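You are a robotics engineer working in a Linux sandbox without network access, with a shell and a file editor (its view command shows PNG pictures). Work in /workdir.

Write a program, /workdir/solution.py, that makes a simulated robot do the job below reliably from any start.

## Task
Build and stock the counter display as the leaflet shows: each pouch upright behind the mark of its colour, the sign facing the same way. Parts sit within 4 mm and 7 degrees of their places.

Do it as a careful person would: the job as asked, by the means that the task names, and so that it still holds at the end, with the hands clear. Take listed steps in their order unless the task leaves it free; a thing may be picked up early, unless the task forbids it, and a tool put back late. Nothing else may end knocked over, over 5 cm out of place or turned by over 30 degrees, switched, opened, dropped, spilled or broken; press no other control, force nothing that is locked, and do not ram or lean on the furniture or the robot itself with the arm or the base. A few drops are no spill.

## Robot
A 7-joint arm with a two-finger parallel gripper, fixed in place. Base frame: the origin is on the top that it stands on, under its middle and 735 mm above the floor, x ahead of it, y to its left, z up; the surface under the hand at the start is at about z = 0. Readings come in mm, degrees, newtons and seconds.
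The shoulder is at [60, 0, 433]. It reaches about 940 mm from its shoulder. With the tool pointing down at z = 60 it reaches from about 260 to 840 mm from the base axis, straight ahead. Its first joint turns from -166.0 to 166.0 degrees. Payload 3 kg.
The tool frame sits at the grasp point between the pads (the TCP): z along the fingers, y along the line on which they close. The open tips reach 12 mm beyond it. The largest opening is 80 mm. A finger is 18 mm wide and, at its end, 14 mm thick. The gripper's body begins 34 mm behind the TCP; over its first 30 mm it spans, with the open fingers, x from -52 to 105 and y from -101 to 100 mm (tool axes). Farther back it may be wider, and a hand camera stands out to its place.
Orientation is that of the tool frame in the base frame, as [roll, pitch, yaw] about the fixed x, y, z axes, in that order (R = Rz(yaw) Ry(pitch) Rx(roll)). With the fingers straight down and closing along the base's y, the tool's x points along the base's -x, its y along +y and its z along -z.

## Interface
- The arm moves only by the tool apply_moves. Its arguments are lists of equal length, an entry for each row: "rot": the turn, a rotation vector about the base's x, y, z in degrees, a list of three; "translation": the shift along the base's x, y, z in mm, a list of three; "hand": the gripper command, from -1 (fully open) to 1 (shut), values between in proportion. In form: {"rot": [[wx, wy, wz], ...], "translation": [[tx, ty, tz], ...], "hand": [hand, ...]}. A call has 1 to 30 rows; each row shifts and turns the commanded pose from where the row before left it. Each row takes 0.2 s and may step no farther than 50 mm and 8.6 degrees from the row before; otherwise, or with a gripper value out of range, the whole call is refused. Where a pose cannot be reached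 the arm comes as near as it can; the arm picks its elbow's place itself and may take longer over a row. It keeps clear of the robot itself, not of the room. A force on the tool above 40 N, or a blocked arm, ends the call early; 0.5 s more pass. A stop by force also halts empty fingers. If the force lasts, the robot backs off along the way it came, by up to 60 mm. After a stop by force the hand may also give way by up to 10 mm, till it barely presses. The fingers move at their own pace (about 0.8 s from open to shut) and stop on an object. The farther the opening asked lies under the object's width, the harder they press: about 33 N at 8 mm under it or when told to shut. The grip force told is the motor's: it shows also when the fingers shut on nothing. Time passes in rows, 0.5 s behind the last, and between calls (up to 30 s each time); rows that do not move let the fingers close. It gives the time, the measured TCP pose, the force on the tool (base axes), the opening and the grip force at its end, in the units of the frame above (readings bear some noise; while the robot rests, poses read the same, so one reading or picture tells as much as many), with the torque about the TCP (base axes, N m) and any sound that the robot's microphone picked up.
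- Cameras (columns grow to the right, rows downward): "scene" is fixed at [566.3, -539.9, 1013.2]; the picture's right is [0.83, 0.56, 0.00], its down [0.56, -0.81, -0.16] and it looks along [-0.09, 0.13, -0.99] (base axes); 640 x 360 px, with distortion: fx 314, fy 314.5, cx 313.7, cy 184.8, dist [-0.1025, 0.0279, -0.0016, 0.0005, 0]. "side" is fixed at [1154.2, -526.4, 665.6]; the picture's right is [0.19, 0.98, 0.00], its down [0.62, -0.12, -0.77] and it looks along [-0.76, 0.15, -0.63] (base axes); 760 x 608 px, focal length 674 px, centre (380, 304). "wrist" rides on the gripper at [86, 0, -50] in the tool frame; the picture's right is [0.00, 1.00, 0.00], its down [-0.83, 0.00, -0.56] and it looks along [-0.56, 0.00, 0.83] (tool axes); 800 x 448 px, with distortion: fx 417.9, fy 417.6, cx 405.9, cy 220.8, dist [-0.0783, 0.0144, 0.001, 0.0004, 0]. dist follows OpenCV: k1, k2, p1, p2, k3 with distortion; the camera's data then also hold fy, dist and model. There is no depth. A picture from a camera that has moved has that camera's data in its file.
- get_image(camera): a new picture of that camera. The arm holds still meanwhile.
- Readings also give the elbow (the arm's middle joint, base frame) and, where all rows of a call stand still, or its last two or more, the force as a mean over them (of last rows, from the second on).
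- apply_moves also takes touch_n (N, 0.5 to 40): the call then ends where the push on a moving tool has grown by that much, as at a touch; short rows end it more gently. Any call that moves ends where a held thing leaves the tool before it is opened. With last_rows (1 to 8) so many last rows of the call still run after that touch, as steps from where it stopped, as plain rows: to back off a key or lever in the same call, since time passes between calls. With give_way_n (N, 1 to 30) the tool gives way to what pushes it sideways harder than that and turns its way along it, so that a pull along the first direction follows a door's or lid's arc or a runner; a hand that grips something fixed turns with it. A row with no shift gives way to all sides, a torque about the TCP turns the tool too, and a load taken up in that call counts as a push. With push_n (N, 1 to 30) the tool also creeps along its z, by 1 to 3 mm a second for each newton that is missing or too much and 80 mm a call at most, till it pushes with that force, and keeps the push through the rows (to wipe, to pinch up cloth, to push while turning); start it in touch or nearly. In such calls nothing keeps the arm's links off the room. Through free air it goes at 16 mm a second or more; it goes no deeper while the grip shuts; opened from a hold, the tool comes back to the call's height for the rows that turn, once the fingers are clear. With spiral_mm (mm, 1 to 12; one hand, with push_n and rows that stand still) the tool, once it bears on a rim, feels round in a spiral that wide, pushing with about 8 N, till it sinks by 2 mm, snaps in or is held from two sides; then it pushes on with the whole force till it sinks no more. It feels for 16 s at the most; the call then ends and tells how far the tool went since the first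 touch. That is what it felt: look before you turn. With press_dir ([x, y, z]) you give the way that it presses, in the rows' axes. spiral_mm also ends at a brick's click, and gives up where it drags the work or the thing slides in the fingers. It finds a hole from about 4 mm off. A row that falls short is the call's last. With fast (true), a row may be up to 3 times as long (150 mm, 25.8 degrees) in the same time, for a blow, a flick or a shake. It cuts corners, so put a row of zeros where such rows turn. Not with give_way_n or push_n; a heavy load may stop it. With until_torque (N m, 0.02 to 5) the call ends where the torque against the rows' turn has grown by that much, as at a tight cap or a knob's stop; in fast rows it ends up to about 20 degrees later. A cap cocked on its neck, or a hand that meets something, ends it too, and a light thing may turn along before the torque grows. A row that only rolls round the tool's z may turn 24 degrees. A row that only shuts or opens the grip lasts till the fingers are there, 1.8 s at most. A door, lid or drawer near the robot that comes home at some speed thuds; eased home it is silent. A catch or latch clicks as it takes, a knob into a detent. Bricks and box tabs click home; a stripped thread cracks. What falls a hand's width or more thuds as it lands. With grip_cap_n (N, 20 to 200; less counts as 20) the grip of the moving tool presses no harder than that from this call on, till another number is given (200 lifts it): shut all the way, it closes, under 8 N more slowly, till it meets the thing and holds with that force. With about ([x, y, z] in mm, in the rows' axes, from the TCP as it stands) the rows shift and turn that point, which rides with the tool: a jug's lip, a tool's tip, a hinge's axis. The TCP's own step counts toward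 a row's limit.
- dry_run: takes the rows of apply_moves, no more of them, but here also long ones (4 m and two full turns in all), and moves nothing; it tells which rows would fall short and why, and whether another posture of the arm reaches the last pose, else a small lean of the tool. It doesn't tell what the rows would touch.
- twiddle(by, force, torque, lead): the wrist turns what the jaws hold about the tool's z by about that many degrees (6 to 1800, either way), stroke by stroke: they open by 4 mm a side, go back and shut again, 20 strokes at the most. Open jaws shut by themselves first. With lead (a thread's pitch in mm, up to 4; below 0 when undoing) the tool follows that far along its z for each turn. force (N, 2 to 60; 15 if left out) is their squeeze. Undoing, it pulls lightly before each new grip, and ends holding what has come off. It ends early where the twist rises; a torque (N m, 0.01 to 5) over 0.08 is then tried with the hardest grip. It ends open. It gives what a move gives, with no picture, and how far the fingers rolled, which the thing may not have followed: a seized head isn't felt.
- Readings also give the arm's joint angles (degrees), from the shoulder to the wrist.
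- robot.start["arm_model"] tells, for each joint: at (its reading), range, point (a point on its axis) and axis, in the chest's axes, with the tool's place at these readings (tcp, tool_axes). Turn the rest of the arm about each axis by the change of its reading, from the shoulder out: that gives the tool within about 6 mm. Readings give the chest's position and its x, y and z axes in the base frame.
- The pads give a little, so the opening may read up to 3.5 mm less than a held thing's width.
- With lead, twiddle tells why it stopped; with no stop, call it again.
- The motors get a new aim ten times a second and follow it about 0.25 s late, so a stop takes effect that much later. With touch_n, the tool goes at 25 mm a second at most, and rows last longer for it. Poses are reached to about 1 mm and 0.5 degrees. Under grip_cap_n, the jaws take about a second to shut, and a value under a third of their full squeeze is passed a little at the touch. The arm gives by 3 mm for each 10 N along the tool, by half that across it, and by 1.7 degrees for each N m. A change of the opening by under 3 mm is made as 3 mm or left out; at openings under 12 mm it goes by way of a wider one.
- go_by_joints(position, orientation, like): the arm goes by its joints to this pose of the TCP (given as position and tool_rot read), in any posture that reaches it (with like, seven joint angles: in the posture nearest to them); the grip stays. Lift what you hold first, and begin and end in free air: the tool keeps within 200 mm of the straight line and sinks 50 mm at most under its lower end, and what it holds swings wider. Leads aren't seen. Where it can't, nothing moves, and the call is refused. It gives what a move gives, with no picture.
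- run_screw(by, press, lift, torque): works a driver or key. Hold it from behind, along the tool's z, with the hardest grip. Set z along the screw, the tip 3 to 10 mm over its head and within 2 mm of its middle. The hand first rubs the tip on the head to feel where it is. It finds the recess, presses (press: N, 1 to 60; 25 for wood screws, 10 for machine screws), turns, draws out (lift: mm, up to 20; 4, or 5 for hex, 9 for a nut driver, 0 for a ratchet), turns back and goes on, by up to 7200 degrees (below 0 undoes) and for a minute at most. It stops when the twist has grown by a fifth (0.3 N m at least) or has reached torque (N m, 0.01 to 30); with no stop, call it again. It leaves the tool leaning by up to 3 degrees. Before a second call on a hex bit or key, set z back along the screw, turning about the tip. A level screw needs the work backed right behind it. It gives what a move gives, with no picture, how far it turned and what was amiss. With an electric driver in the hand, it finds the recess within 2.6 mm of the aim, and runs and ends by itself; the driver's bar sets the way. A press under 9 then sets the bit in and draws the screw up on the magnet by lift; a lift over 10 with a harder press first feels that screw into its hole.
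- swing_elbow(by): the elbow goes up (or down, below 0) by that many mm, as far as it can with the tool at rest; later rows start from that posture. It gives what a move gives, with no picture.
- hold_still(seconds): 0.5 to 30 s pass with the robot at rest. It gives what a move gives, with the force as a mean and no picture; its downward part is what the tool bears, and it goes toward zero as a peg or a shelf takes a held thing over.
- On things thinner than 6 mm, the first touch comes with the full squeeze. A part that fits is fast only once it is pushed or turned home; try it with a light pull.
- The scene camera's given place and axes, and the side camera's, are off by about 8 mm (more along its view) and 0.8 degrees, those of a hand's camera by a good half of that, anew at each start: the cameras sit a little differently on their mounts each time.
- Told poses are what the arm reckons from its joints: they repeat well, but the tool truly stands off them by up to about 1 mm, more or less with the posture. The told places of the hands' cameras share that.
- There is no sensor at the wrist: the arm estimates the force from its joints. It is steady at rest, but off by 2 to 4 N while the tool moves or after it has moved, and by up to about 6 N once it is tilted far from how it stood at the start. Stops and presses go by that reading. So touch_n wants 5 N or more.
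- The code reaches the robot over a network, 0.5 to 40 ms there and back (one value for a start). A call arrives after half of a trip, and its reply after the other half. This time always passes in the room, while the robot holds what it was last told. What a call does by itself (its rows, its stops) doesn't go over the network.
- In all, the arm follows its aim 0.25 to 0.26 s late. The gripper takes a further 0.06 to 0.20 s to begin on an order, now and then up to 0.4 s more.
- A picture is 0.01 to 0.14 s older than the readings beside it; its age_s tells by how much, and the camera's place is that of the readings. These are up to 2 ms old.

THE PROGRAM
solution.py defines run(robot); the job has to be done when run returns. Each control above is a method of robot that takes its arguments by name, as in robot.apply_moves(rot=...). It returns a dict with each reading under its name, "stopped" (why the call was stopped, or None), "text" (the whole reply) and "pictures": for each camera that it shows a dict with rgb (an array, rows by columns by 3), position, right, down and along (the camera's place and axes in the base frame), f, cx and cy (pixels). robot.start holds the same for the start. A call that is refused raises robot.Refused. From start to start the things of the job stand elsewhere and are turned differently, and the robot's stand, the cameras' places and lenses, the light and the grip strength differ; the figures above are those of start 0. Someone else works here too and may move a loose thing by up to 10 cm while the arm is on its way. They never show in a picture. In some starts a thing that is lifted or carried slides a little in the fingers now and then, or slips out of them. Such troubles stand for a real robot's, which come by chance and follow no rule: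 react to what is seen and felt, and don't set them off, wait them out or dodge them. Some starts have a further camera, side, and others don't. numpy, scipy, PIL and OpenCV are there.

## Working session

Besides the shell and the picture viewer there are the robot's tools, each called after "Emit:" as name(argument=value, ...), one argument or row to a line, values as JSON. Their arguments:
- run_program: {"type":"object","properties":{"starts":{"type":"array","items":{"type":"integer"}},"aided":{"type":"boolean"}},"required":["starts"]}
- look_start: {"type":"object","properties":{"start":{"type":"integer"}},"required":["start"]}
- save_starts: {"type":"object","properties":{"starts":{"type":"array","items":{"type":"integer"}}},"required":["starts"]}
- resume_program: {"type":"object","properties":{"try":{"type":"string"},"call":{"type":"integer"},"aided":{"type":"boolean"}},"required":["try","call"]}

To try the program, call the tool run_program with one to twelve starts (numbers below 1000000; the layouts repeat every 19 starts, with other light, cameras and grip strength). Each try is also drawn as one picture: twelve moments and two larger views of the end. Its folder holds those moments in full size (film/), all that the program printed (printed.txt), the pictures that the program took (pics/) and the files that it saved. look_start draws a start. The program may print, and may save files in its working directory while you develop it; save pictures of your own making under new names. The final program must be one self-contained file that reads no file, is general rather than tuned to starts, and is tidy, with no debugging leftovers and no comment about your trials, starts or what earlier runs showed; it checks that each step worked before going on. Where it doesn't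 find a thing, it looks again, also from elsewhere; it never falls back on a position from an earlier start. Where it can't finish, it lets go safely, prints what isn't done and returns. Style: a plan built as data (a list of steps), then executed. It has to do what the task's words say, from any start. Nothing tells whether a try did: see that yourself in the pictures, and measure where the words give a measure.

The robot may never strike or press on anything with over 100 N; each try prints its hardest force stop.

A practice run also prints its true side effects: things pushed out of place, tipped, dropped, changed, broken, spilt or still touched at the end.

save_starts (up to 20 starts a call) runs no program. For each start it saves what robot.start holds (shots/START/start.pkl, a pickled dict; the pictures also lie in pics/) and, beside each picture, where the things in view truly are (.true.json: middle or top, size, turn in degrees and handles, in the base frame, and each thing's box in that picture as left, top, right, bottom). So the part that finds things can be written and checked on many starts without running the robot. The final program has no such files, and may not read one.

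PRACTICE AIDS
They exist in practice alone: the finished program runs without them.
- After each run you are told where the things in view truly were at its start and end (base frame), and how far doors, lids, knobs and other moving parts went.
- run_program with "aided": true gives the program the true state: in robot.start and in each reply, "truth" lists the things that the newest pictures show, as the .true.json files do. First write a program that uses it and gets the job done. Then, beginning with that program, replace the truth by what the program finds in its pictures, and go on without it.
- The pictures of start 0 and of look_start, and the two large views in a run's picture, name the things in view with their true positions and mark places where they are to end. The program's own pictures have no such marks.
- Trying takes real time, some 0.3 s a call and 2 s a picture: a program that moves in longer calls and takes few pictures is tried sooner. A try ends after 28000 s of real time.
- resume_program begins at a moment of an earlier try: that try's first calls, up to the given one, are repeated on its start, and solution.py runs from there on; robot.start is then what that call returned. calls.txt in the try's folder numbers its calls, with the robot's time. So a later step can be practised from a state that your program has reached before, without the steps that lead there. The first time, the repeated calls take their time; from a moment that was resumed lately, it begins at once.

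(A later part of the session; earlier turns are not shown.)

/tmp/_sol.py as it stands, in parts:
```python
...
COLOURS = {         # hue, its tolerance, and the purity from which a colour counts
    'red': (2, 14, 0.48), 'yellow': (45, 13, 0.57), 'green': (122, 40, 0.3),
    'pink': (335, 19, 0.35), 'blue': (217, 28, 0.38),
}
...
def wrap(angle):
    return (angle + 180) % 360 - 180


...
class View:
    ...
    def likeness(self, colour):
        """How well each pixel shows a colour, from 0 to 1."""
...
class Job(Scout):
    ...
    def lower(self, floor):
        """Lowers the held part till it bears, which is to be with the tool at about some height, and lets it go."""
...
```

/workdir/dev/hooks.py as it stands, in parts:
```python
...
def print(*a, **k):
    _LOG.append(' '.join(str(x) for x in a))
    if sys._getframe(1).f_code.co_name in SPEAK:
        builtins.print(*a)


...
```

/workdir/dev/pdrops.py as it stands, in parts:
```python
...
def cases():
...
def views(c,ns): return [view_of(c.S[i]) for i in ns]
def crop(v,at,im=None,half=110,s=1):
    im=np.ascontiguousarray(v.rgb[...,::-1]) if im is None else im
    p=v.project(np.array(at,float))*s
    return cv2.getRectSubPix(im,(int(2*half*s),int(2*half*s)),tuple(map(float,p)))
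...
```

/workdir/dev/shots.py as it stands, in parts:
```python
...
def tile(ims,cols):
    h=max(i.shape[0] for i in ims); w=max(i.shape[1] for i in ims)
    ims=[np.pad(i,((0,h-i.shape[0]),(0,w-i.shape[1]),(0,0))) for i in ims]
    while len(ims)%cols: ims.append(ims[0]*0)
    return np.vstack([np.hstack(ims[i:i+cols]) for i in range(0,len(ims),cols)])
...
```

```bash
cd /workdir; for d in runs/03[0-5]* runs/02[5-9]*; do echo "$d $(stat -c %y $d/printed.txt | cut -c12-19) $(grep END $d/printed.txt)"; done; cat src/40_planner.py
```

```text
runs/030_start15 23:10:19 END calls 731 pics 147 time 1156.1 cpu 145
runs/030_start3 23:09:43 END calls 688 pics 139 time 1086.0 cpu 135
runs/030_start7 23:39:01 END calls 1636 pics 385 time 3719.6 cpu 1128
runs/030_start8 23:09:45 END calls 685 pics 137 time 1092.9 cpu 142
runs/031_start7 00:39:42 END calls 1552 pics 247 time 3726.3 cpu 1898
runs/032_start0 01:04:45 END calls 927 pics 192 time 1597.3 cpu 252
runs/032_start1 01:28:14 END calls 1498 pics 394 time 3265.3 cpu 1035
runs/032_start2 01:34:46 END calls 1827 pics 553 time 3984.3 cpu 1131
runs/032_start4 01:32:08 END calls 1502 pics 440 time 3374.7 cpu 1193
runs/033_start0 01:45:07 
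runs/033_start11 01:43:34 
runs/033_start13 01:45:10 
runs/033_start16 01:45:45 
runs/033_start3 01:45:50 
runs/033_start5 01:45:41 
runs/033_start6 01:45:04 
runs/033_start9 01:45:53 
runs/034_start11 01:47:41 
runs/035_start11 02:20:18 END calls 883 pics 184 time 1403.8 cpu 211
runs/035_start32 02:44:59 END calls 1678 pics 451 time 3376.0 cpu 916
runs/035_start37 02:20:16 END calls 699 pics 141 time 1125.8 cpu 141
runs/035_start45 02:16:27 END calls 673 pics 137 time 1080.3 cpu 130
runs/025_start2 21:21:23 END calls 486 pics 39 time 552.4 cpu 58
runs/025_start6 21:21:36 END calls 561 pics 46 time 614.5 cpu 65
runs/026_start11 21:31:16 END calls 501 pics 97 time 617.0 cpu 95
runs/026_start14 21:28:43 END calls 296 pics 62 time 412.4 cpu 65
runs/026_start2 21:29:53 END calls 409 pics 79 time 555.5 cpu 86
runs/026_start6 21:28:21 END calls 284 pics 61 time 396.7 cpu 66
runs/027_start15 22:06:32 END calls 998 pics 212 time 1689.6 cpu 314
runs/027_start17 22:00:10 END calls 760 pics 152 time 1203.6 cpu 155
runs/027_start18 22:00:51 END calls 760 pics 159 time 1293.7 cpu 219
runs/027_start26 21:59:53 END calls 740 pics 155 time 1250.6 cpu 173
runs/027_start7 22:19:16 END calls 1536 pics 341 time 2986.0 cpu 669
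runs/027_start8 22:19:59 END calls 1649 pics 386 time 2950.1 cpu 642
runs/028_start15 22:30:45 
runs/029_start0 22:31:30 


# ---------------------------------------------------------------- grasps and paths

PALM = palm_shape()
STAND = Shape([box((-235, 165), (-145, 235), (62, 112)), box((-80, 158), (-90, 90), (100, 520))], spacing=10)


def cloud_of(things):
    """Points all over the things and the robot's own stand."""
    return np.vstack([STAND.skin] + [apply(thing.pose, thing.shape.skin) for thing in things])


def clearance(shape, place, cloud, enough):
    """The least distance of a shape from the cloud and the counter, up to enough."""
    low, high = shape.corners.min(0) - enough, shape.corners.max(0) + enough
    corners = apply(place, box(*zip(low, high)))
    cloud = cloud[((cloud > corners.min(0)) & (cloud < corners.max(0))).all(1)]
    local = apply(inv(place), cloud)
    local = local[((local > low) & (local < high)).all(1)]
    return min(enough, apply(place, shape.corners)[:, 2].min(), shape.distance(local).min(initial=enough))


def cramp(room):
    """The cost of having little clearance."""
    return max(0, 4.5 - room) / 2 + 4 * max(0, 2 - room)


class Hand:
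    """The room taken by the hand, with its fingers at some opening, and by the thing that it holds."""

    def __init__(self, opening, load=None, grip=None):
        self.solids = [(PALM, np.eye(4)), (finger_shape(round(opening)), np.eye(4))]
        if load is not None:
            self.solids.append((load.shape, inv(grip)))

    def room(self, tool, cloud, enough=12.0):
        return min(clearance(shape, tool @ place, cloud, enough) for shape, place in self.solids)

    def corners(self, tool):
        return np.concatenate([apply(tool @ place, shape.corners) for shape, place in self.solids], -2)

    def lowest(self, tool):
        return self.corners(tool)[..., 2].min(-1)

    def keeps_to(self, tool, target):
        """Whether the hand stays over its work: low down only close to it."""
        corners = self.corners(tool)
        aside = np.linalg.norm(corners[:, :2] - target[:2], axis=1)
        return (aside < np.where(corners[:, 2] > CRUISE - 15, 330, 150 + 0.3 * corners[:, 2])).all()


@dataclass
class Grasp:
    grip: np.ndarray            # the tool in the part's frame, once it is held
    width: float                # the opening then
    ajar: float                 # the opening with which the fingers go round the part
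    depth: float                # how far the fingertips go past it
    way: np.ndarray             # the direction from which the hand comes, in the part's frame
    lean: float = 0.0           # how the pads lean against the part as they shut
    cost: float = 0.0
    spare: float = 0.0          # by how much the fingers may stop short
    seat: np.ndarray = None     # the part in the base's frame as it is let go; None if it is to be set down first

    def pick(self, place, back=0.0):
        return place @ shift(*back * self.way) @ self.grip @ spin(x=self.lean)


@lru_cache(maxsize=None)
def grasps_of(kind):
    """The ways to hold a part by its upper edge, with the pads well on it and the palm clear of it; the best first."""
    pad = np.array([(x, 0, z) for x in np.linspace(-8, 8, 5) for z in np.linspace(-7, 11.5, 12)])
    skin, grasps = kind.shape.skin, []
    for (rank, hold), flip, pitch in product(enumerate(kind.holds), (0, 180), PITCHES):
        column = apply(shift(*hold) @ spin(z=kind.heading), box((-5, 5), (0,), np.arange(30, 170, 0.5)))
        top = column[kind.shape.distance(column) < 0.01, 2].max()
        turn = hand_turn(kind.heading + flip, pitch)
        tip = apply(turn, box((-9, 9), (0,), (12,)))[:, 2].min()
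        for lift in np.arange(0, kind.depth - 3.5, 3.5):
            grip = shift(*hold, top - kind.depth + lift - tip) @ turn
            covered = (kind.shape.distance(apply(grip, pad)) < 0.01).mean()
            if covered > 0.2 and PALM.distance(apply(inv(grip), skin)).min() > 4:
                cost = (pitch / 17) ** 2 + 0.08 * rank + 4 * (1 - covered) + 0.06 * lift + 8 * (covered < 0.33)
                cost += 0.1 * abs(hold[0]) * (kind is POUCH)
                grasps += [Grasp(grip, kind.thickness, kind.ajar, kind.depth, np.array([0, 0, 1.0]), lean,
                                 cost + abs(lean) * (0.6 if kind is POUCH else 1.2)) for lean in LEANS]
    return sorted(grasps, key=lambda grasp: grasp.cost)


def laid(kind, place):
    """A part turned about its middle till its steepest axis is plumb."""
    axis = place[:3, np.abs(place[2, :3]).argmax()]
    turn = np.degrees(np.cross(axis, (0, 0, np.sign(axis[2]))))
    middle = shift(*apply(place, kind.shape.middle))
    return middle @ spin(*turn) @ inv(middle) @ place


def grounded(kind, place):
    return shift(z=-apply(place, kind.shape.hull)[:, 2].min()) @ place


def rests(kind, grips):
    """For each stance, the part's pose over the origin and, for each grip, the cost of setting it down so."""
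    for cost, x, y in kind.stances:
        corners = apply(spin(x, y), kind.shape.hull)
        rest = shift(*-apply(spin(x, y), kind.shape.middle)[:2], -corners[:, 2].min()) @ spin(x, y)
        rest = shift(z=12 * (cost == FLAT)) @ rest
        tools = rest @ grips
        pitch, low = 180 - tilt_of(tools), apply(tools, PALM.hull)[..., 2].min(1)
        yield rest, np.where((pitch < 95) & (low > 7) & (Hand(60).lowest(tools) > 4),
                             cost + (pitch / 55) ** 2 + np.maximum(0, 25 - low) / 8, np.inf)


def pinches_of(thing):
    """The ways to take a fallen part with the fingertips so that it can be set down better; the best first."""
    kind = thing.kind
    span, angle, flip, lean, aside, deep = box(range(len(kind.spans)), range(0, 360, 8), (0, 180), (0, 10, -10, 20, -20),
                                               (0, 5, -5), (0.5, 1.5, 3, 5, 8, 12)).T
    *centre, axis, width = np.array(kind.spans)[span.astype(int)].T
    frames = nudge(np.c_[np.transpose(centre), np.array([(0, 0, 90), (0, 0, 0), (90, 0, 0)])[axis.astype(int)]])
    skew = width * np.abs(np.sin(np.radians(lean)))
    grips = frames @ nudges(4, angle) @ nudges(5, flip) @ nudges(3, lean) @ nudges(0, aside) @ nudges(2, deep + skew / 2 - 12)
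    pitch = 180 - tilt_of(thing.pose @ grips)
    chosen = np.flatnonzero((pitch < 50) & (deep + skew < 20) & ((width > 10) | (deep > 7) & (lean == 0)))
    chosen = chosen[Hand(0).lowest(thing.pose @ grips[chosen]) > 0.7]
    costs = (pitch / 28) ** 2 + (lean / 9) ** 2 + 0.08 * np.abs(aside) + 3 / (0.5 + deep)
    costs += (np.linalg.norm(np.transpose(centre) - kind.shape.middle, axis=1) / 90) ** 2
    costs = costs[chosen] + np.min([cost for _, cost in rests(kind, grips[chosen])], 0)
    for cost, i in sorted(zip(costs, chosen)):
        ajar, near = min(80, width[i] + 16), apply(inv(grips[i]), kind.shape.skin)
        if np.isfinite(cost) and PALM.distance(near).min() > 4 and finger_shape(round(width[i] + 7)).distance(near).min() > 0:
            yield Grasp(grips[i], width[i], ajar, 16 + deep[i], -grips[i][:3, 2], cost=cost, spare=deep[i] + 1)


class Planner:
    def __init__(self, kinematics):
        self.kinematics = kinematics

    def strains(self, tools, withdrawn, cloud):
        """The arm's strain in going to and fro between poses; inf where the wrist comes too close to something."""
        joints, strain = self.kinematics.solve(tools)
        fit = np.flatnonzero(np.isfinite(strain))
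        if len(fit):
            wrists = self.kinematics.forward(joints[fit])[1][:, 5]
            room = np.minimum(cKDTree(cloud).query(wrists)[0], wrists[:, 2])
            farther = self.kinematics.solve(np.asarray(withdrawn)[fit], joints[fit])[1]
            strain[fit] = np.where(room > 90, np.maximum(strain[fit], farther), np.inf)
        return strain

    @staticmethod
    def seatings(grasp, step, base, cloud, least):
        """The ways to set a part that is held so into its seat with the hand clear of the display."""
        hand = Hand(step.kind.ajar - 3.5)
        for turn in (0, 180) if step.kind.reversible else (0,):
            seat = shift(*step.seat) @ spin(z=turn)
            room = hand.room(base @ shift(z=step.drops[-1]) @ seat @ grasp.grip, cloud)
            if room > least:
                drop = next(drop for drop in step.drops if drop == step.drops[-1]
                            or hand.room(base @ shift(z=drop) @ seat @ grasp.grip, cloud) > 2)
                swing = 0.1 + 0.03 * abs(apply(grasp.grip, (0, 0, 7))[0])
                yield replace(grasp, seat=shift(z=drop) @ seat, cost=grasp.cost + swing * drop + cramp(room))

    def seatable(self, grasps, step, base, cloud, least=1.5):
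        """Those of the grasps with which the arm can seat the part, with that in their costs."""
        grasps = [seating for grasp in grasps for seating in self.seatings(grasp, step, base, cloud, least)]
        seated = np.array([base @ grasp.seat @ grasp.grip for grasp in grasps])
        strains = self.strains(seated, shift(z=step.entry + 25) @ seated, cloud) if grasps else ()
        return [replace(grasp, cost=grasp.cost + strain) for grasp, strain in zip(grasps, strains) if np.isfinite(strain)]

    def cheapest(self, grasps, place, cloud, failed, finish=list):
        """The best grasp that the arm reaches with the hand clear, unlike those that failed, or None."""
        grasps, best = iter(grasps), None
        for _ in range(40):
            batch = list(islice(grasps, 150))
            if not batch or best and batch[0].cost > best.cost - 1:
                break
            picks = [grasp.pick(place) for grasp in batch]
            costs = self.strains(picks, [grasp.pick(place, grasp.depth + 18) for grasp in batch], cloud)
            costs += [grasp.cost + sum(6 * (np.linalg.norm(gap(grip, grasp.grip)) < 16) for grip in failed) for grasp in batch]
            for i in np.argsort(costs):
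                if costs[i] >= (best.cost - 0.5 if best else np.inf):
                    break
                grasp, hand = batch[i], Hand(batch[i].ajar)
                room = min(hand.room(picks[i], cloud), hand.room(grasp.pick(place, grasp.depth + 18), cloud))
                options = finish([replace(grasp, cost=costs[i] + cramp(room + 3 * (grasp.spare > 0)))]) if room > 0.5 else []
                best = min(options + [best] * bool(best), key=lambda option: option.cost, default=None)
        return best

    def choose(self, thing, step, base, others, failed=()):
        """The best grasp that serves to take a part and to seat it or, failing that, to stand it up; or None."""
        cloud, grasps = cloud_of(others), grasps_of(thing.kind)
        if thing.astray:
            grasps = (replace(grasp, ajar=grasp.ajar + 7) for grasp in grasps
                      if tilt_of(grasp.pick(thing.pose)) > 85 and Hand(20).lowest(grasp.pick(thing.pose)) > 1)
        best = self.cheapest(grasps, thing.pose, cloud, failed, lambda batch: self.seatable(batch, step, base, cloud))
        return best or self.cheapest(pinches_of(thing), thing.pose, cloud, failed) if thing.astray else best

    def parkings(self, part, grip, opening, base, ground, cloud):
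        """Poses on bare counter where the held part can be let go, with their costs, the cheapest first.

        There should be room for it to topple, too.  ground holds points on the counter and how far each is from
        anything but bare counter.
        """
        points, free = ground
        cloud = np.vstack([cloud] + [points[free == 0] + (0, 0, z) for z in (6, 26)])
        spots = np.flatnonzero((free > 35) & ((points - points[0] + 1) % 30 < 2).all(1))
        crowding = np.maximum(0, 150 - cKDTree(cloud[cloud[:, 2] > 30]).query(points[spots] + (0, 0, 40))[0]) / 40
        crowding += np.maximum(0, 90 - free[spots]) / 20 + np.maximum(0, np.linalg.norm(points[spots], axis=1) - 640) / 40
        crowding += np.linalg.norm(points[spots] - base[:3, 3], axis=1) / 250
        spots, crowding = spots[np.argsort(crowding)[:150]], np.sort(crowding)[:150]
        stances = [(rest, cost[0]) for rest, cost in rests(part.kind, grip[None]) if np.isfinite(cost[0])]
        options = [(shift(*points[spot]) @ spin(z=yaw) @ rest, cost + extra) for rest, cost in stances
                   for spot, extra in zip(spots, crowding) for yaw in range(0, 360, 30)]
        if not options:
            return
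        places, costs = map(np.array, zip(*options))
        costs += self.strains(places @ grip, places @ grip @ shift(z=-50), cloud)
        hand, cells = Hand(opening), cKDTree(points)
        fall = places[:, :3, part.shape.half.argmin()] * apply(places, part.shape.hull)[..., 2].max(1, keepdims=True)
        for share in (-0.9, -0.6, -0.3, 0.3, 0.6, 0.9):
            costs += free[cells.query((places[:, :3, 3] + share * fall) * (1, 1, 0))[1]] == 0
        for cost, i in sorted(zip(costs, range(len(costs)))):
            foot = apply(places[i], part.shape.skin) * (1, 1, 0)
            if np.isfinite(cost) and free[cells.query(foot)[1]].min() > 20 and all(
                    hand.room(places[i] @ grip @ shift(z=-back), cloud) > 6 for back in (0, 50)):
                yield places[i], cost

    def park(self, part, grip, opening, step, base, others, ground):
        """The pose in which to set the held part down so that it is easily taken anew, or None."""
        tried, best = [], (np.inf, None)
        for place, cost in self.parkings(part, grip, opening, base, ground, cloud_of(others)):
            if len(tried) > (7 if best[1] is not None else 24) or cost > best[0] - 3:
                break
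            if all(np.linalg.norm(np.multiply(gap(place, other), (1, 3))) > 120 for other in tried):
                tried.append(place)
                sequel = self.choose(replace(part, pose=place, astray=True), step, base, others)
                cost += 100 if sequel is None else sequel.cost + FLAT * (sequel.seat is None)
                best = min(best, (cost, place), key=lambda option: option[0])
        return best[1]

    def strokes(self, thing, way, cloud):
        """Two tool poses between which the shut fingers can press on a part and move it some way, or None."""
        skin, hand, options = apply(thing.pose, thing.shape.skin), Hand(0), []
        for share in (0.3, 0, 0.6):
            spot = thing.middle + share * unit(way) * ((skin - thing.middle) @ unit(way)).max()
            under = skin[np.linalg.norm((skin - spot)[:, :2], axis=1) < 9]
            options += [(abs(pitch) / 15 + 2 * abs(share - 0.3), shift(*spot[:2], under[:, 2].max()) @ hand_turn(heading, pitch) @ shift(z=-12))
                        for heading in range(0, 360, 20) for pitch in (0, 15, -15, 30, -30) if len(under) > 6]
        starts = np.array([start for _, start in options])
        costs = self.strains(starts, shift(*way) @ starts, cloud) + [cost for cost, _ in options]
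        for i in np.argsort(costs)[:np.isfinite(costs).sum()]:
            path = [shift(*share * way) @ starts[i] for share in (0, 0.33, 0.67, 1)] + [shift(z=40) @ starts[i]]
            if all(hand.room(tool, cloud) > 2 for tool in path):
                return starts[i], shift(*way) @ starts[i]
        return None

    @staticmethod
    def slides(thing, others, ground):
        """The shifts over the counter that run a part against nothing, a tray's rim included."""
        points, free = ground
        cells, counter = cKDTree(points), ConvexHull(points[free > 0, :2]).equations
        skin = apply(thing.pose, thing.shape.skin)
        foot = skin[skin[:, 2] < 8] * (1, 1, 0)

        def hindrance(way):
            moved = replace(thing, pose=shift(*way) @ thing.pose)
            return np.array([max(moved.depths_in(other).max() for other in others),
                             (free[cells.query(foot + way)[1]] == 0).sum(),
                             (counter @ (*moved.middle[:2], 1)).max()])

        limits = np.maximum(hindrance(np.zeros(3)) + (1.5, 0.04 * len(foot), 0), (-2, 0, -35))
        along = thing.pose[:3, thing.shape.half.argmax()]
        for angle in np.arange(0, 360, 15) + math.degrees(math.atan2(along[1], along[0])):
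            for length in range(10, 241, 10):
                way = apply(spin(z=angle), (length, 0, 0))
                if (hindrance(way) > limits).any():
                    break
                if length % 30 == 0:
                    yield way

    def drag(self, thing, step, base, others, ground):
        """A stroke that draws a part to where it can be taken or, failing that, to more room; or None."""
        cloud = cloud_of(others)
        tall = cKDTree(cloud[cloud[:, 2] > 30])
        flat = grounded(thing.kind, laid(thing.kind, thing.pose))
        holds = apply(flat, np.array(thing.kind.spans)[:, :3]) + (0, 0, 50)

        def worth(way):
            return tall.query(holds + way)[0].clip(max=130).mean() - 0.08 * np.linalg.norm(way)

        tried, fallback = [], None
        for way in sorted(self.slides(thing, others, ground), key=worth, reverse=True):
            if len(tried) < 12 and all(math.dist(way, other) > 45 for other in tried):
                tried.append(way)
                stroke = self.strokes(thing, way, cloud)
                if stroke and self.choose(replace(thing, pose=shift(*way) @ flat), step, base, others):
                    return stroke
                fallback = fallback or stroke
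        return fallback

    def climb(self, tool, joints, hand, cloud, height):
        """Poses and postures from a pose upward till all that the hand bears is over a height.

        Close to the robot and at the end of its reach, the way slants and the hand leans.
        """
        path = [(tool, joints)]
        changes = list(product((1, 0.4), (0, 25, -25, 45), (0, 7, -7, 14)))
        efforts = [4 * (1 - share) + abs(out) / 40 + abs(lean) / 9 for share, out, lean in changes]
        while hand.lowest(tool) < height - 1 and len(path) < 16:
            rise = min(45, height - hand.lowest(tool) + 3)
            outward = spin(z=self.kinematics.bearing(tool[:3, 3]))
            options = [shift(*tool[:3, 3]) @ outward @ shift(x=out, z=share * rise) @ spin(y=lean) @ outward.T
                       @ pose(tool[:3, :3], 0) for share, out, lean in changes]
            postures, strain = self.kinematics.solve(options, [joints] * len(options))
            least = min(8, hand.room(tool, cloud) - 0.5)
            best = next(i for i in np.argsort(np.minimum(strain, 1e3) + efforts) if i == 0 or min(
                hand.room(between(tool, options[i], share), cloud) for share in (0.5, 1)) > max(2, least))
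            tool, joints = options[best], postures[best]
            path.append((tool, joints))
        return path

    def arch(self, start, goal, hand, cloud, least):
        """The way up from one pose and posture and down to another, so high that a swing between them is clear."""
        for height in np.arange(least, CRUISE + 100, 32):
            up, down = (self.climb(*end, hand, cloud, height) for end in (start, goal))
            tools = self.kinematics.forward(np.linspace(up[-1][1], down[-1][1], 16))[0]
            if all(hand.room(tool, cloud, 25) >= 25 for tool in tools):
                break
        return up, down[::-1]

    def straight(self, start, goal, joints, hand, cloud):
        """Whether a short straight move keeps the arm at ease and the hand clear."""
        length, angle = gap(start, goal)
        if length > 260 or angle > 50:
            return False
        path = [between(start, goal, share) for share in np.linspace(0, 1, 3 + int(length / 20 + angle / 8))]
        strain = self.kinematics.solve(path, [joints] * len(path))[1]
        rooms = [hand.room(tool, cloud, 20) for tool in path]
        return np.isfinite(strain[1:]).all() and min(rooms) > min(rooms[0], rooms[-1]) - 1

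    def vantages(self, target, distance, headings, camera, hand, cloud, count, over):
        """Tool poses over a height that show a point from far apart; the first headings are preferred.

        camera is the pose, in the tool's frame, whose z runs through where the point is to be in the picture.
        """
        tools, costs = [], []
        for (rank, heading), pitch, stretch in product(enumerate(headings), (-8, -20, 4, 16, -32, 28), (1, 1.2, 1.45)):
            turn = hand_turn(heading, pitch)
            tools.append(shift(*target - apply(turn @ camera, (0, 0, distance * stretch))) @ turn)
            costs.append(0.1 * rank + ((pitch + 8) / 20) ** 2 + 6 * (stretch - 1))
        tools = np.array(tools)
        costs = costs + self.kinematics.solve(tools)[1]
        sights = (tools @ camera)[:, :3, 2]
        chosen = []
        while len(chosen) < count and np.isfinite(costs.min()):
            best = costs.argmin()
            costs[best] = np.inf
            tool = tools[best]
            if hand.lowest(tool) > over and hand.keeps_to(tool, target) and hand.room(tool, cloud, 30) >= 30:
                chosen.append(tool)
                costs += 6 * np.exp(-(np.linalg.norm(sights - sights[best], axis=1) / 0.45) ** 2)
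        return chosen
```

```bash
cd /workdir; sed -n 312,360p runs/035_start11/log.txt | cut -c1-230; echo ...; sed -n 440,474p runs/035_start11/log.txt | cut -c1-230
```

```text
    fit fit ['base'] v[109] d=[-0.03 -0.03 -0.37 -0.01 -0.01  0.01] s=0.68 n=250 ends=0.89
    fit judge ['pouch'] v[108, 109] d=[ 1.12  0.66 -0.4   0.02  0.06 -0.18] s=0.67 n=52 ends=0.82
[523] t=799.7 select back left pouch
[523] t=799.7 select back left pouch
    grasp [ 0.    0.   94.14] z [ 0.14  0.   -0.99] x [-0.99  0.   -0.14] lean -5 cost 11.9 at [257.65  86.74   6.48] seat [-59.1   8.3  64. ] width 1.1 cpu 3.5
[523] t=799.7 take back left pouch
    fit fit ['pouch'] v[110, 111] d=[ 1.9   1.53  0.52 -0.13  0.05 -0.45] s=0.69 n=82 ends=0.41
    fit fit ['pouch'] v[112] d=[-0.11  0.48 -0.13  0.09 -0.07 -0.92] s=0.53 n=60 ends=0.62
    held lime pouch v113 off [-1.35  0.49  0.22] tilt 5 o=1.1
EVENT     moved v113 call 545 chilli pouch [335.0, -72.0, 52.0] yaw 91.0 tilt 0 from [339.0, -72.0, 52.0] yaw 91.0
EVENT     moved v113 call 545 lime pouch [334.0, 8.0, 52.0] yaw 91.0 tilt 0 from [337.0, 8.0, 52.0] yaw 91.0
EVENT     moved v113 call 545 cheese pouch [333.0, 88.0, 52.0] yaw 90.0 tilt 0 from [336.0, 88.0, 52.0] yaw 91.0
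EVENT     moved v113 call 545 chilli pouch [254.0, 7.0, 52.0] yaw 91.0 tilt 0 from [257.0, 7.0, 52.0] yaw 91.0
EVENT     moved v113 call 545 pouch tray [289.0, 8.0, 13.0] yaw 91.0 tilt 0 from [292.0, 8.0, 13.0] yaw 91.0
    fit measure_grip ['pouch'] v[113] d=[ 0.2  -0.68 -0.03  0.03 -0.02  0.08] s=0.45 n=42 ends=0.60
[545] t=839.0 seat back left pouch
    held lime pouch v114 off [-1.42  0.7  -0.17] tilt 0 o=1.1
    fit measure_grip ['pouch'] v[114] d=[ 0.56  0.81  0.06  0.04 -0.01 -0.  ] s=0.55 n=42 ends=0.50
    fit fit ['base'] v[114] d=[ 0.24 -0.65 -0.41  0.01 -0.15  0.06] s=1.00 n=35 ends=0.80
    held lime pouch v115 off [-1.26 -0.07  0.43] tilt 0 o=1.1
    fit measure_grip ['pouch'] v[115] d=[ 0.48  1.11  0.   -0.02 -0.    0.1 ] s=0.62 n=42 ends=0.50
    fit fit ['base'] v[115] d=[-0.17 -0.18 -0.56  0.02 -0.2  -0.  ] s=1.00 n=62 ends=0.75
  [559] apply_moves t=862.4 p=[385.6, -243.1, 158.0] F=[-0.1, -1.5, -0.7] o=1.1 j=[-38, 14, 5, 155, 35, 7, -79] stop=stopped in row 1: the force on the tool changed by as much a []
    held lime pouch v116 off [-1.46 -0.24  0.13] tilt 0 o=1.1
    fit measure_grip ['pouch'] v[116] d=[ 0.18  0.73  0.18 -0.11 -0.02 -0.02] s=0.30 n=37 ends=0.56
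    fit measure_grip ['pouch'] v[116] d=[ 0.26  0.9   0.54  0.21 -0.92  0.29] s=0.34 n=35 ends=0.14
    fit measure_grip ['pouch'] v[116] d=[ 0.5   0.94 -0.62  0.11 -5.88  0.1 ] s=0.51 n=35 ends=0.86
    fit fit ['base'] v[116] d=[-0.06 -0.    0.01  0.01 -0.   -0.21] s=1.00 n=51 ends=0.75
[561] t=863.4 release
[563] t=865.8 inspect
    fit fit ['base'] v[117, 118] d=[-0.23  0.58 -0.35  0.03 -0.11  0.12] s=0.98 n=391 ends=0.92
    fit fit ['base'] v[117] d=[ 0.33 -0.25 -0.56  0.01 -0.    0.03] s=0.95 n=73 ends=0.88
    fit fit ['base'] v[118] d=[-0.04 -0.04 -0.24  0.01 -0.03  0.01] s=0.98 n=269 ends=0.91
    fit judge ['pouch'] v[117, 118] d=[-0.18  0.25  0.07  0.02  0.02 -0.63] s=0.72 n=51 ends=0.48
[573] t=878.2 select back right pouch
[573] t=878.2 select back right pouch
    grasp [ 0.  0. 96.] z [-0.59  0.   -0.81] x [-0.81  0.    0.59] lean -5 cost 16.2 at [258.3    7.63   6.21] seat [59.1  8.3 64. ] width 1.1 cpu 3.1
[573] t=878.2 take back right pouch
    fit fit ['pouch'] v[119, 120] d=[ 0.11  3.48  1.13 -0.19  0.09 -0.43] s=0.69 n=82 ends=0.60
    fit fit ['pouch'] v[121] d=[ 0.04  0.45  0.05 -0.    0.01  0.22] s=0.49 n=44 ends=0.29
  [589] apply_moves t=909.8 p=[255.7, 7.9, 130.2] F=[-0.6, 0.4, 1.1] o=8.6 j=[18, 8, -2, 172, -66, 36, -7] stop=None ["out of reach, approached as far as the arm can: row 1 (row 1: the arm would meet the robot's body; short by 12.
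Setback: a move was stopped: a pose is out of reach
[589] t=909.8 survey
    fit spot_display ['base'] v[122] d=[ 0.72  0.11 -1.13 -0.24 -0.5  -0.63] s=0.87 n=225 ends=0.92
    fit spot_display ['base'] v[122] d=[  5.59   0.42 -26.86   0.64   0.23  -0.4 ] s=0.56 n=202 ends=0.34
    fit spot_display ['base'] v[122] d=[ 1.58  1.22 -3.9   0.08  0.09 -0.43] s=0.42 n=138 ends=0.38
    fit spot_display ['base'] v[122] d=[ 5.6  -6.91 -1.92  0.15 -0.53 -1.96] s=0.30 n=192 ends=0.33
    fit spot_display ['base'] v[122] d=[ 0.64  0.12 -0.66 -0.18 -0.55 -0.02] s=0.86 n=226 ends=0.91
    fit fit ['base'] v[123, 124] d=[-0.53  0.31 -0.18 -0.07 -0.04  0.07] s=0.90 n=382 ends=0.99
...
[724] t=1146.5 select front left pouch
    grasp [ 0.    0.   94.14] z [-0.14  0.   -0.99] x [ 0.99 -0.   -0.14] lean 0 cost 7.4 at [334.24   9.63   6.32] seat [-59.1 -24.3  35. ] width 1.1 cpu 4.8
[724] t=1146.5 take front left pouch
    fit fit ['pouch'] v[152, 153] d=[-0.29 -0.5   0.09  0.06  0.01 -0.25] s=0.76 n=82 ends=0.66
    fit fit ['pouch'] v[154] d=[ 0.14 -0.11 -0.32  0.    0.04 -0.13] s=0.75 n=72 ends=0.81
    held lime pouch v155 off [-0.51  0.59  0.14] tilt 0 o=1.1
    fit measure_grip ['pouch'] v[155] d=[ 0.21  0.85 -0.09  0.19 -0.05  0.22] s=0.70 n=40 ends=0.50
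[745] t=1186.3 seat front left pouch
    held lime pouch v156 off [-0.63  0.52  0.54] tilt 0 o=1.1
    fit measure_grip ['pouch'] v[156] d=[-0.39  0.85 -0.48 -0.12 -0.02  0.  ] s=0.68 n=40 ends=0.50
    fit fit ['base'] v[156] d=[-0.03 -0.94 -0.26 -0.02 -0.09  0.06] s=0.76 n=54 ends=0.86
    held lime pouch v157 off [-1.29  0.25  0.04] tilt 0 o=1.1
    fit measure_grip ['pouch'] v[157] d=[-0.32  0.96 -0.51 -0.08 -0.02  0.08] s=0.76 n=38 ends=0.50
    fit fit ['base'] v[157] d=[ 0.15  0.13 -0.1   0.02 -0.07 -0.1 ] s=0.81 n=59 ends=0.91
    held lime pouch v158 off [-0.45  0.45  0.44] tilt 0 o=1.1
    fit measure_grip ['pouch'] v[158] d=[-0.76  0.95 -0.45 -0.03  0.02  0.07] s=0.24 n=38 ends=0.40
    fit measure_grip ['pouch'] v[158] d=[-0.03  0.82 -1.46 -0.24 -1.01  0.15] s=0.36 n=36 ends=0.57
    fit measure_grip ['pouch'] v[158] d=[-0.27  0.86 -2.17  0.04 -5.64  0.14] s=0.42 n=36 ends=0.86
    fit fit ['base'] v[158] d=[-0.29 -0.28  0.01  0.02  0.01 -0.06] s=0.98 n=62 ends=0.91
[761] t=1212.5 release
[763] t=1215.4 inspect
    fit fit ['base'] v[159, 160] d=[ 0.12  0.93 -0.03 -0.07 -0.02  0.07] s=0.92 n=327 ends=0.99
    fit fit ['base'] v[159] d=[ 0.16 -0.54 -0.83  0.01 -0.    0.02] s=0.97 n=61 ends=0.92
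    fit fit ['base'] v[160] d=[ 0.01  0.1  -0.15  0.   -0.02 -0.01] s=1.00 n=227 ends=0.99
    fit judge ['pouch'] v[159, 160] d=[-1.75 -0.07  0.01  0.   -0.   -0.97] s=0.65 n=52 ends=0.46
[773] t=1230.1 select front right pouch
[773] t=1230.1 select front right pouch
    grasp [ 6.    0.   95.86] z [-0.48  0.   -0.87] x [-0.87  0.    0.48] lean -10 cost 23.2 at [254.32   8.62   6.31] seat [ 59.1 -24.3  38. ] width 1.1 cpu 2.9
[773] t=1230.1 take front right pouch
    fit fit ['pouch'] v[161, 162] d=[-0.6  -0.2   0.96 -0.19  0.02 -0.31] s=0.71 n=82 ends=0.67
    fit fit ['pouch'] v[163] d=[ 0.01  0.32 -0.01 -0.02  0.01  0.29] s=0.66 n=45 ends=0.74
    held chilli pouch v164 off [-0.56 -0.27 -0.63] tilt 8 o=1.3
EVENT     moved v164 call 794 pouch tray [279.0, 8.0, 13.0] yaw 90.0 tilt 0 from [289.0, 8.0, 13.0] yaw 91.0
    fit measure_grip ['pouch'] v[164] d=[-0.03 -0.5  -0.07  0.06 -0.11  0.03] s=0.62 n=29 ends=0.90
[794] t=1268.0 seat front right pouch
```

```bash
cd /workdir; python3 - <<'E'
import glob,re,numpy as np
for f in sorted(glob.glob('runs/0*/log.txt')):
    L=open(f).read().split('\n'); out=[]
    for i,l in enumerate(L):
        if 'Setback' in l or 'inject' in l.lower(): break
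        m=re.search(r'moved v(\d+) call (\d+) (.*?) \[(.*?)\] yaw (\S+) tilt (\S+) from \[(.*?)\]',l)
        if m:
            a,b=(np.array(eval('['+m.group(k)+']')) for k in (4,7))
            if np.linalg.norm(a-b)>5 and abs(a[2]-b[2])<3: out.append(l[10:130])
    if out: print(f,*out[:3],sep='\n   ')
E
```

```text
runs/016_start0/log.txt
   moved v36 call 164 display side [493.0, -198.0, 94.0] yaw 82.0 tilt 0 from [467.0, -387.0, 94.0] yaw 82.0
runs/016_start11/log.txt
   moved v100 call 499 chilli pouch [327.0, -71.0, 52.0] yaw 92.0 tilt 0 from [339.0, -72.0, 52.0] yaw 91.0
   moved v100 call 499 lime pouch [326.0, 9.0, 52.0] yaw 90.0 tilt 0 from [337.0, 8.0, 52.0] yaw 91.0
   moved v100 call 499 cheese pouch [326.0, 89.0, 52.0] yaw 89.0 tilt 0 from [336.0, 88.0, 52.0] yaw 91.0
runs/016_start17/log.txt
   moved v83 call 437 chilli pouch [361.0, -138.0, 52.0] yaw 73.0 tilt 0 from [367.0, -139.0, 52.0] yaw 73.0
   moved v83 call 437 pouch tray [342.0, -48.0, 13.0] yaw 72.0 tilt 0 from [347.0, -49.0, 13.0] yaw 73.0
runs/017_start0/log.txt
   moved v48 call 195 cheese pouch [681.0, -266.0, 52.0] yaw -3.0 tilt 0 from [657.0, -265.0, 52.0] yaw -3.0
   moved v48 call 195 chilli pouch [749.0, -269.0, 52.0] yaw -3.0 tilt 0 from [737.0, -269.0, 52.0] yaw -3.0
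   moved v56 call 230 lime pouch [465.0, -356.0, 41.0] yaw -76.0 tilt 90 from [469.0, -363.0, 41.0] yaw -63.0
runs/017_start4/log.txt
   moved v28 call 117 pink rail [667.0, 390.0, 24.0] yaw 179.0 tilt 0 from [658.0, 390.0, 24.0] yaw 180.0
runs/023_start6/log.txt
   moved v26 call 154 display base [344.0, -386.0, 12.0] yaw 72.0 tilt 0 from [349.0, -387.0, 12.0] yaw 74.0
runs/024_start2/log.txt
   moved v24 call 96 display base [414.0, -272.0, 12.0] yaw 76.0 tilt 0 from [418.0, -267.0, 12.0] yaw 77.0
runs/024_start6/log.txt
   moved v34 call 138 display base [340.0, -398.0, 12.0] yaw 70.0 tilt 0 from [342.0, -393.0, 12.0] yaw 71.0
runs/027_start17/log.txt
   moved v35 call 172 display side [353.0, -299.0, 94.0] yaw 95.0 tilt 0 from [370.0, -488.0, 94.0] yaw 95.0
runs/033_start0/log.txt
   moved v52 call 224 cheese pouch [695.0, -266.0, 52.0] yaw -2.0 tilt 0 from [657.0, -265.0, 52.0] yaw -3.0
   moved v52 call 224 chilli pouch [760.0, -271.0, 52.0] yaw -3.0 tilt 0 from [737.0, -269.0, 52.0] yaw -3.0
runs/033_start13/log.txt
   moved v32 call 140 lime pouch [683.0, -341.0, 53.0] yaw 54.0 tilt 49 from [746.0, -393.0, 52.0] yaw -2.0
runs/033_start3/log.txt
   moved v32 call 139 lime pouch [290.0, 245.0, 52.0] yaw 117.0 tilt 0 from [329.0, 259.0, 52.0] yaw 135.0
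   moved v64 call 289 lime pouch [333.0, 255.0, 52.0] yaw 135.0 tilt 0 from [329.0, 259.0, 52.0] yaw 135.0
runs/033_start5/log.txt
   moved v20 call 82 cheese pouch [374.0, 208.0, 52.0] yaw 145.0 tilt 0 from [378.0, 164.0, 52.0] yaw 151.0
   moved v32 call 138 lime pouch [292.0, 260.0, 52.0] yaw 150.0 tilt 0 from [347.0, 273.0, 52.0] yaw 151.0
   moved v68 call 312 cheese pouch [545.0, 165.0, 21.0] yaw 75.0 tilt 90 from [536.0, 167.0, 22.0] yaw 109.0
runs/033_start6/log.txt
   moved v44 call 192 chilli pouch [622.0, -323.0, 53.0] yaw -10.0 tilt 8 from [621.0, -328.0, 52.0] yaw -10.0
   moved v56 call 248 cheese pouch [353.0, -320.0, 52.0] yaw -82.0 tilt 90 from [542.0, -314.0, 52.0] yaw -10.0
runs/033_start9/log.txt
   moved v24 call 93 lime pouch [716.0, -367.0, 52.0] yaw -1.0 tilt 0 from [734.0, -368.0, 52.0] yaw -1.0
   moved v24 call 93 cheese pouch [773.0, -369.0, 52.0] yaw -1.0 tilt 0 from [814.0, -369.0, 52.0] yaw -1.0
```

```bash
cd /workdir; cat dev/pdrops.py dev/peval0.py; cat dev/lib.py; sed -n '/def pouch_shape/,/^def /p' src/10_geometry.py; sed -n '/^class Shape/,/^def /p' src/10_geometry.py
```

```text
import sys,re; sys.path.insert(0,'/workdir/dev')
from shots import *
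def cases():
    for st in (0,3,5,6,9,13,16):
        S=shots(f'33/{st}')
        for l in open(f'/workdir/runs/033_start{st}/log.txt'):
            m=re.match(r'DROP (\w+) \[(.*?)\] (\d+) (\d+) (\d+) (\[.*\]) (\S+) (\d+)',l)
            if m: yield NS(run=st,S=S,colour=m[1],at=np.array(m[2].split(),float),far=range(int(m[3]),int(m[4])-1),near=range(int(m[4]),int(m[5])),centre=np.array(eval(m[6])),yaw=float(m[7]),tilt=int(m[8]))
    for run,colour,at,far,near,centre,yaw,tilt in (('32/4','yellow',(67,379,46),(85,86,87),(),(-127,416,28),-38,90),('32/4','red',(148,430,0),(144,145,146),(),(72,426,34),-96,90),
            ('32/1','yellow',(-94,-446,46),(166,167,168),(157,158,159),(-93,-457,46),0,0)):
        yield NS(run=run,S=shots(run),colour=colour,at=np.array(at,float),far=far,near=near,centre=np.array(centre,float),yaw=yaw,tilt=tilt)
def known(c,n):
    return [t for t in things_of(c.S[n]) if not (t.kind is POUCH and np.linalg.norm(t.middle-c.centre)<14)]
def views(c,ns): return [view_of(c.S[i]) for i in ns]
def crop(v,at,im=None,half=110,s=1):
    im=np.ascontiguousarray(v.rgb[...,::-1]) if im is None else im
    p=v.project(np.array(at,float))*s
    return cv2.getRectSubPix(im,(int(2*half*s),int(2*half*s)),tuple(map(float,p)))
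def say(f,c):
    return '%-26s'%('none' if not f else 's%.2f n%3d e%3.0f dt%3.0f'%(f.support,f.count,np.linalg.norm(apply(f.pose,POUCH.shape.middle)-c.centre),tilt_of(f.pose)-c.tilt))
if __name__=='__main__':
    ims=[]
    for i,c in enumerate(cases()):
        if len(c.near):
            im=crop(views(c,c.near[:1])[0],c.centre,half=100); cv2.putText(im,f'{i} t{c.tilt}',(4,16),0,.55,(255,255,255),2); ims.append(im)
    cv2.imwrite('/tmp/v.png',tile(ims,8))
import sys; sys.path.insert(0,'/workdir/dev')
from pdrops import *
for i,c in enumerate(cases()):
    if i%2!=int(sys.argv[1]): continue
    t=time.time(); f=find_astray(views(c,c.far),POUCH,c.colour,c.at,known(c,c.far[0]))
    g=find_astray(views(c,c.near),POUCH,c.colour,c.centre,known(c,c.near[0])) if len(c.near) else None
    print('%2d %-6s t%3d'%(i,c.colour,c.tilt),say(f,c),say(g,c),'%.0fs'%(time.time()-t),flush=True)
import glob,sys,pickle,time,json,types
_src=''.join(open(f).read() for f in sorted(glob.glob('/workdir/src/*.py')))
open('/tmp/_sol.py','w').write(_src)
exec(compile(_src,'/tmp/_sol.py','exec'))
np.set_printoptions(precision=2,suppress=True,linewidth=170)
from show import mont, load
def draw(view,items,im=None,s=2,others=()):
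    if im is None: im=cv2.resize(np.ascontiguousarray(view.rgb[...,::-1]),None,fx=s,fy=s,interpolation=cv2.INTER_CUBIC)
    for shape,place in items:
        sc,_=probe([view],shape,place,others,5)
        if not sc: continue
        for p,f,w in zip(sc[0].pixels,sc[0].found(),sc[0].weights):
            cv2.circle(im,tuple(np.round(((p+.5)*s-.5)*16).astype(int)),20,((0,255,0) if w==1 else (255,255,0)) if f else (0,0,255),-1,cv2.LINE_AA,4)
    return im
def mkview(p,o,mount=None):
    v=View(p)
    if o.get('position') is not None:
        v.tool=pose(Rotation.from_euler('xyz',o['tool_rot'],degrees=True).as_matrix(),o['position']); v.opening=o['opening']
    if mount is not None: v.eye=v.told@mount
    return v
NS=types.SimpleNamespace
KINDS={'display base':BASE,'display side':SIDE,'blue step block':STEP,'pink rail':RAIL,'yellow sign board':SIGN,'chilli pouch':POUCH,'lime pouch':POUCH,'cheese pouch':POUCH}
COL={'chilli pouch':('red',)*3,'lime pouch':('green',)*3,'cheese pouch':('yellow',)*3}
def truth_things(L):
    D={(t['name'],tuple(t['centre'])):t for t in L if t['name'] in KINDS}
    return [Thing(KINDS[t['name']],shift(*t['centre'][:2],t['foot_top_z'][0])@spin(z=t['yaw']),COL.get(t['name'])) for t in D.values()]
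def start(s):
    st=pickle.load(open(f'/workdir/shots/{s}/start.pkl','rb'))
    return st,truth_things([t for c in st['pictures'] for t in json.load(open(f'/workdir/shots/{s}/pics/000_{c}.true.json'))['things']])
def pouch_shape():
    """The film is clear, so only the two labels give edges."""
    body = box((-27.5, 27.5), (-10.5, 10.5), (0, 56))
    roof = np.vstack([box((-27.5, 27.5), (-10.5, 10.5), (56,)), box((-27.5, 27.5), (-0.4, 0.4), (80,))])
    fin = box((-27.5, 27.5), (-0.4, 0.4), (80, 92))
    end = [(22.3, 1, 81.3), (22.3, 4.9, 71.4), (22.3, 9.9, 61.5)]
    label = [(-22.3, 1, 81.3)] + end + [(-x, y, z) for x, y, z in end[:0:-1]]
    return Shape([body, roof, fin], outline(label) + outline(apply(spin(z=180), label)), labelled=True)


def base_shape():
class Shape:
    """Convex solids (for hiding and clearance) and the edges that show in pictures.

    The edges of a labelled shape run counterclockwise round patches of vivid colour.
    """

    def __init__(self, solids, edges=(), labelled=False, spacing=5):
        self.labelled = labelled
        hulls = [ConvexHull(corners) for corners in solids]
        faces = [np.unique(hull.equations.round(6), axis=0) for hull in hulls]
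        self.faces = np.array([np.resize(face, (max(map(len, faces)), 4)) for face in faces])
        self.corners = np.vstack(solids)
        self.hull = self.corners[ConvexHull(self.corners).vertices]
        self.middle = (self.corners.min(0) + self.corners.max(0)) / 2
        self.half = self.corners.max(0) - self.middle
        self.radius = np.linalg.norm(self.corners - self.middle, axis=1).max()
        skin = []
        for hull in hulls:
            for a, b, c in hull.points[hull.simplices]:
                count = int(max(np.linalg.norm(b - a), np.linalg.norm(c - a)) / 0.6 / spacing) + 1
                u, v = np.array([(i, j) for i in range(count + 1) for j in range(count + 1 - i)]).T / count
                skin.append(a + np.outer(u, b - a) + np.outer(v, c - a))
        skin = np.vstack([self.corners] + skin)
        self.skin = skin[np.unique((skin / spacing).round(), axis=0, return_index=True)[1]]
        samples = []
        for number, (a, b) in enumerate(np.array(edges, float)):
            length = np.linalg.norm(b - a)
            count = max(2, int(length / 3.5))
            for share in (np.arange(count) + 1) / (count + 1):
                samples.append((*(a + share * (b - a)), *(b - a) / length, number))
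        samples = np.array(samples).reshape(-1, 7)
        self.points, self.tangents, self.edge_numbers = samples[:, :3], samples[:, 3:6], samples[:, 6]

    def distance(self, points):
        """A lower bound of each point's distance from the shape, below 0 inside."""
        return (points @ self.faces[..., :3].transpose(0, 2, 1) + self.faces[:, None, :, 3]).max(2).min(0)

    def entry(self, eye, points, grown=0.0):
        """At what share of its length each line from the eye to a point enters the shape; inf if it doesn't."""
        near = (self.faces[..., :3] @ eye + self.faces[..., 3] - grown)[:, None]
        far = points @ self.faces[..., :3].transpose(0, 2, 1) + self.faces[:, None, :, 3] - grown
        with np.errstate(divide='ignore', invalid='ignore'):
            crossing = near / (near - far)
        enters = np.where(near > 0, np.where(far > 0, 2, crossing), 0).max(2)
        leaves = np.where((far > 0) & (near <= 0), crossing, 1).min(2)
        return np.where(enters < leaves, enters, np.inf).min(0)


def extrusion(profile, thickness, axis):
```

```bash
cd /workdir; python3 dev/pdrops.py
```

```text
(no output)
```

View /tmp/v.png

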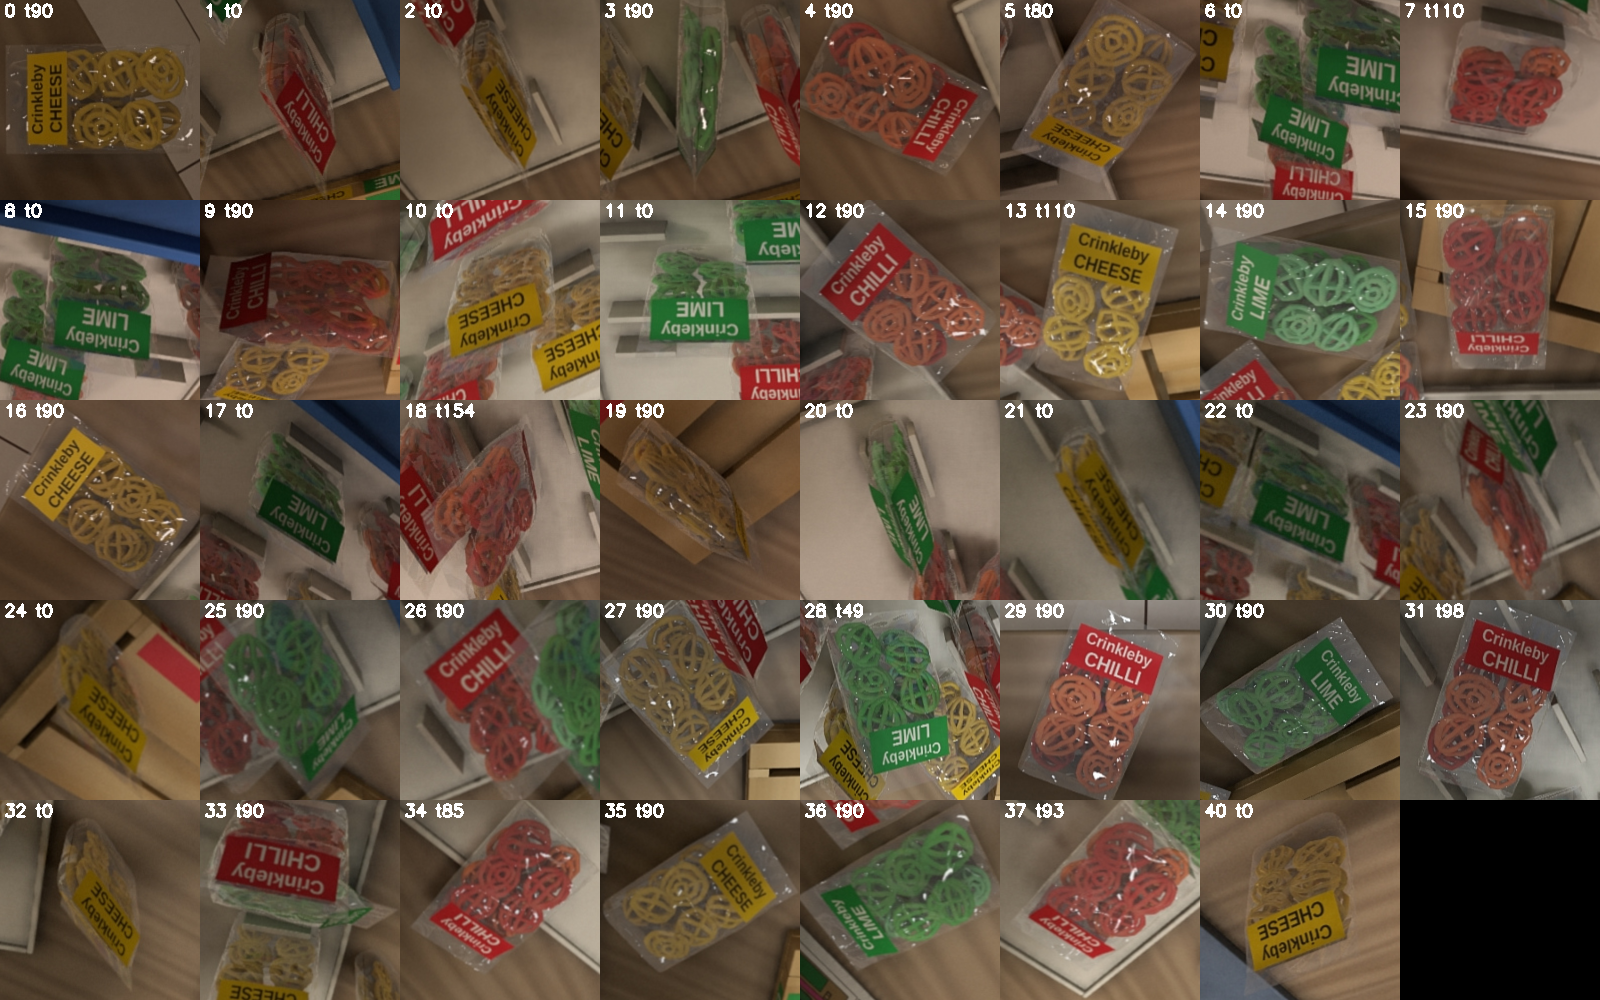

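```bash
cd /workdir; cat > dev/pmaps.py <<'E'
import sys; sys.path.insert(0,'/workdir/dev')
from pdrops import *
C=list(cases())
def maps(v,colour):
    hue,width,purity=COLOURS[colour]
    hues=cv2.cvtColor(v.smooth,cv2.COLOR_RGB2HSV)[...,0]
    hl=np.exp(-(wrap(hues-hue)/width)**4).astype(np.float32)
    raw=1-(v.smooth.min(2)+8)/(v.smooth.max(2)+8)
    strict=cv2.morphologyEx(v.likeness(colour),cv2.MORPH_CLOSE,np.ones((7,7)))
    pale=np.exp(-(wrap(hues-hue)/(1.15*width))**4)*np.clip(0.5+(v.vividness-0.72*purity)/0.16,0,1)
    return v.vividness,strict,cv2.morphologyEx(pale.astype(np.float32),cv2.MORPH_CLOSE,np.ones((5,5)))
ims=[]
for i in map(int,sys.argv[2:]):
    c=C[i]; v=views(c,(c.near if sys.argv[1]=='n' else c.far)[:1])[0]
    ims.append(crop(v,c.centre,half=95)); cv2.putText(ims[-1],str(i),(4,16),0,.55,(255,255,255),2)
    ims+=[crop(v,c.centre,cv2.cvtColor((255*m.clip(0,1)).astype(np.uint8),cv2.COLOR_GRAY2BGR),half=95) for m in maps(v,c.colour)]
cv2.imwrite('/tmp/v.png',tile(ims,8))
E
python3 dev/pmaps.py n 0 2 3 9 19 23 24 14 32 29 36 13
```

```text
(no output)
```

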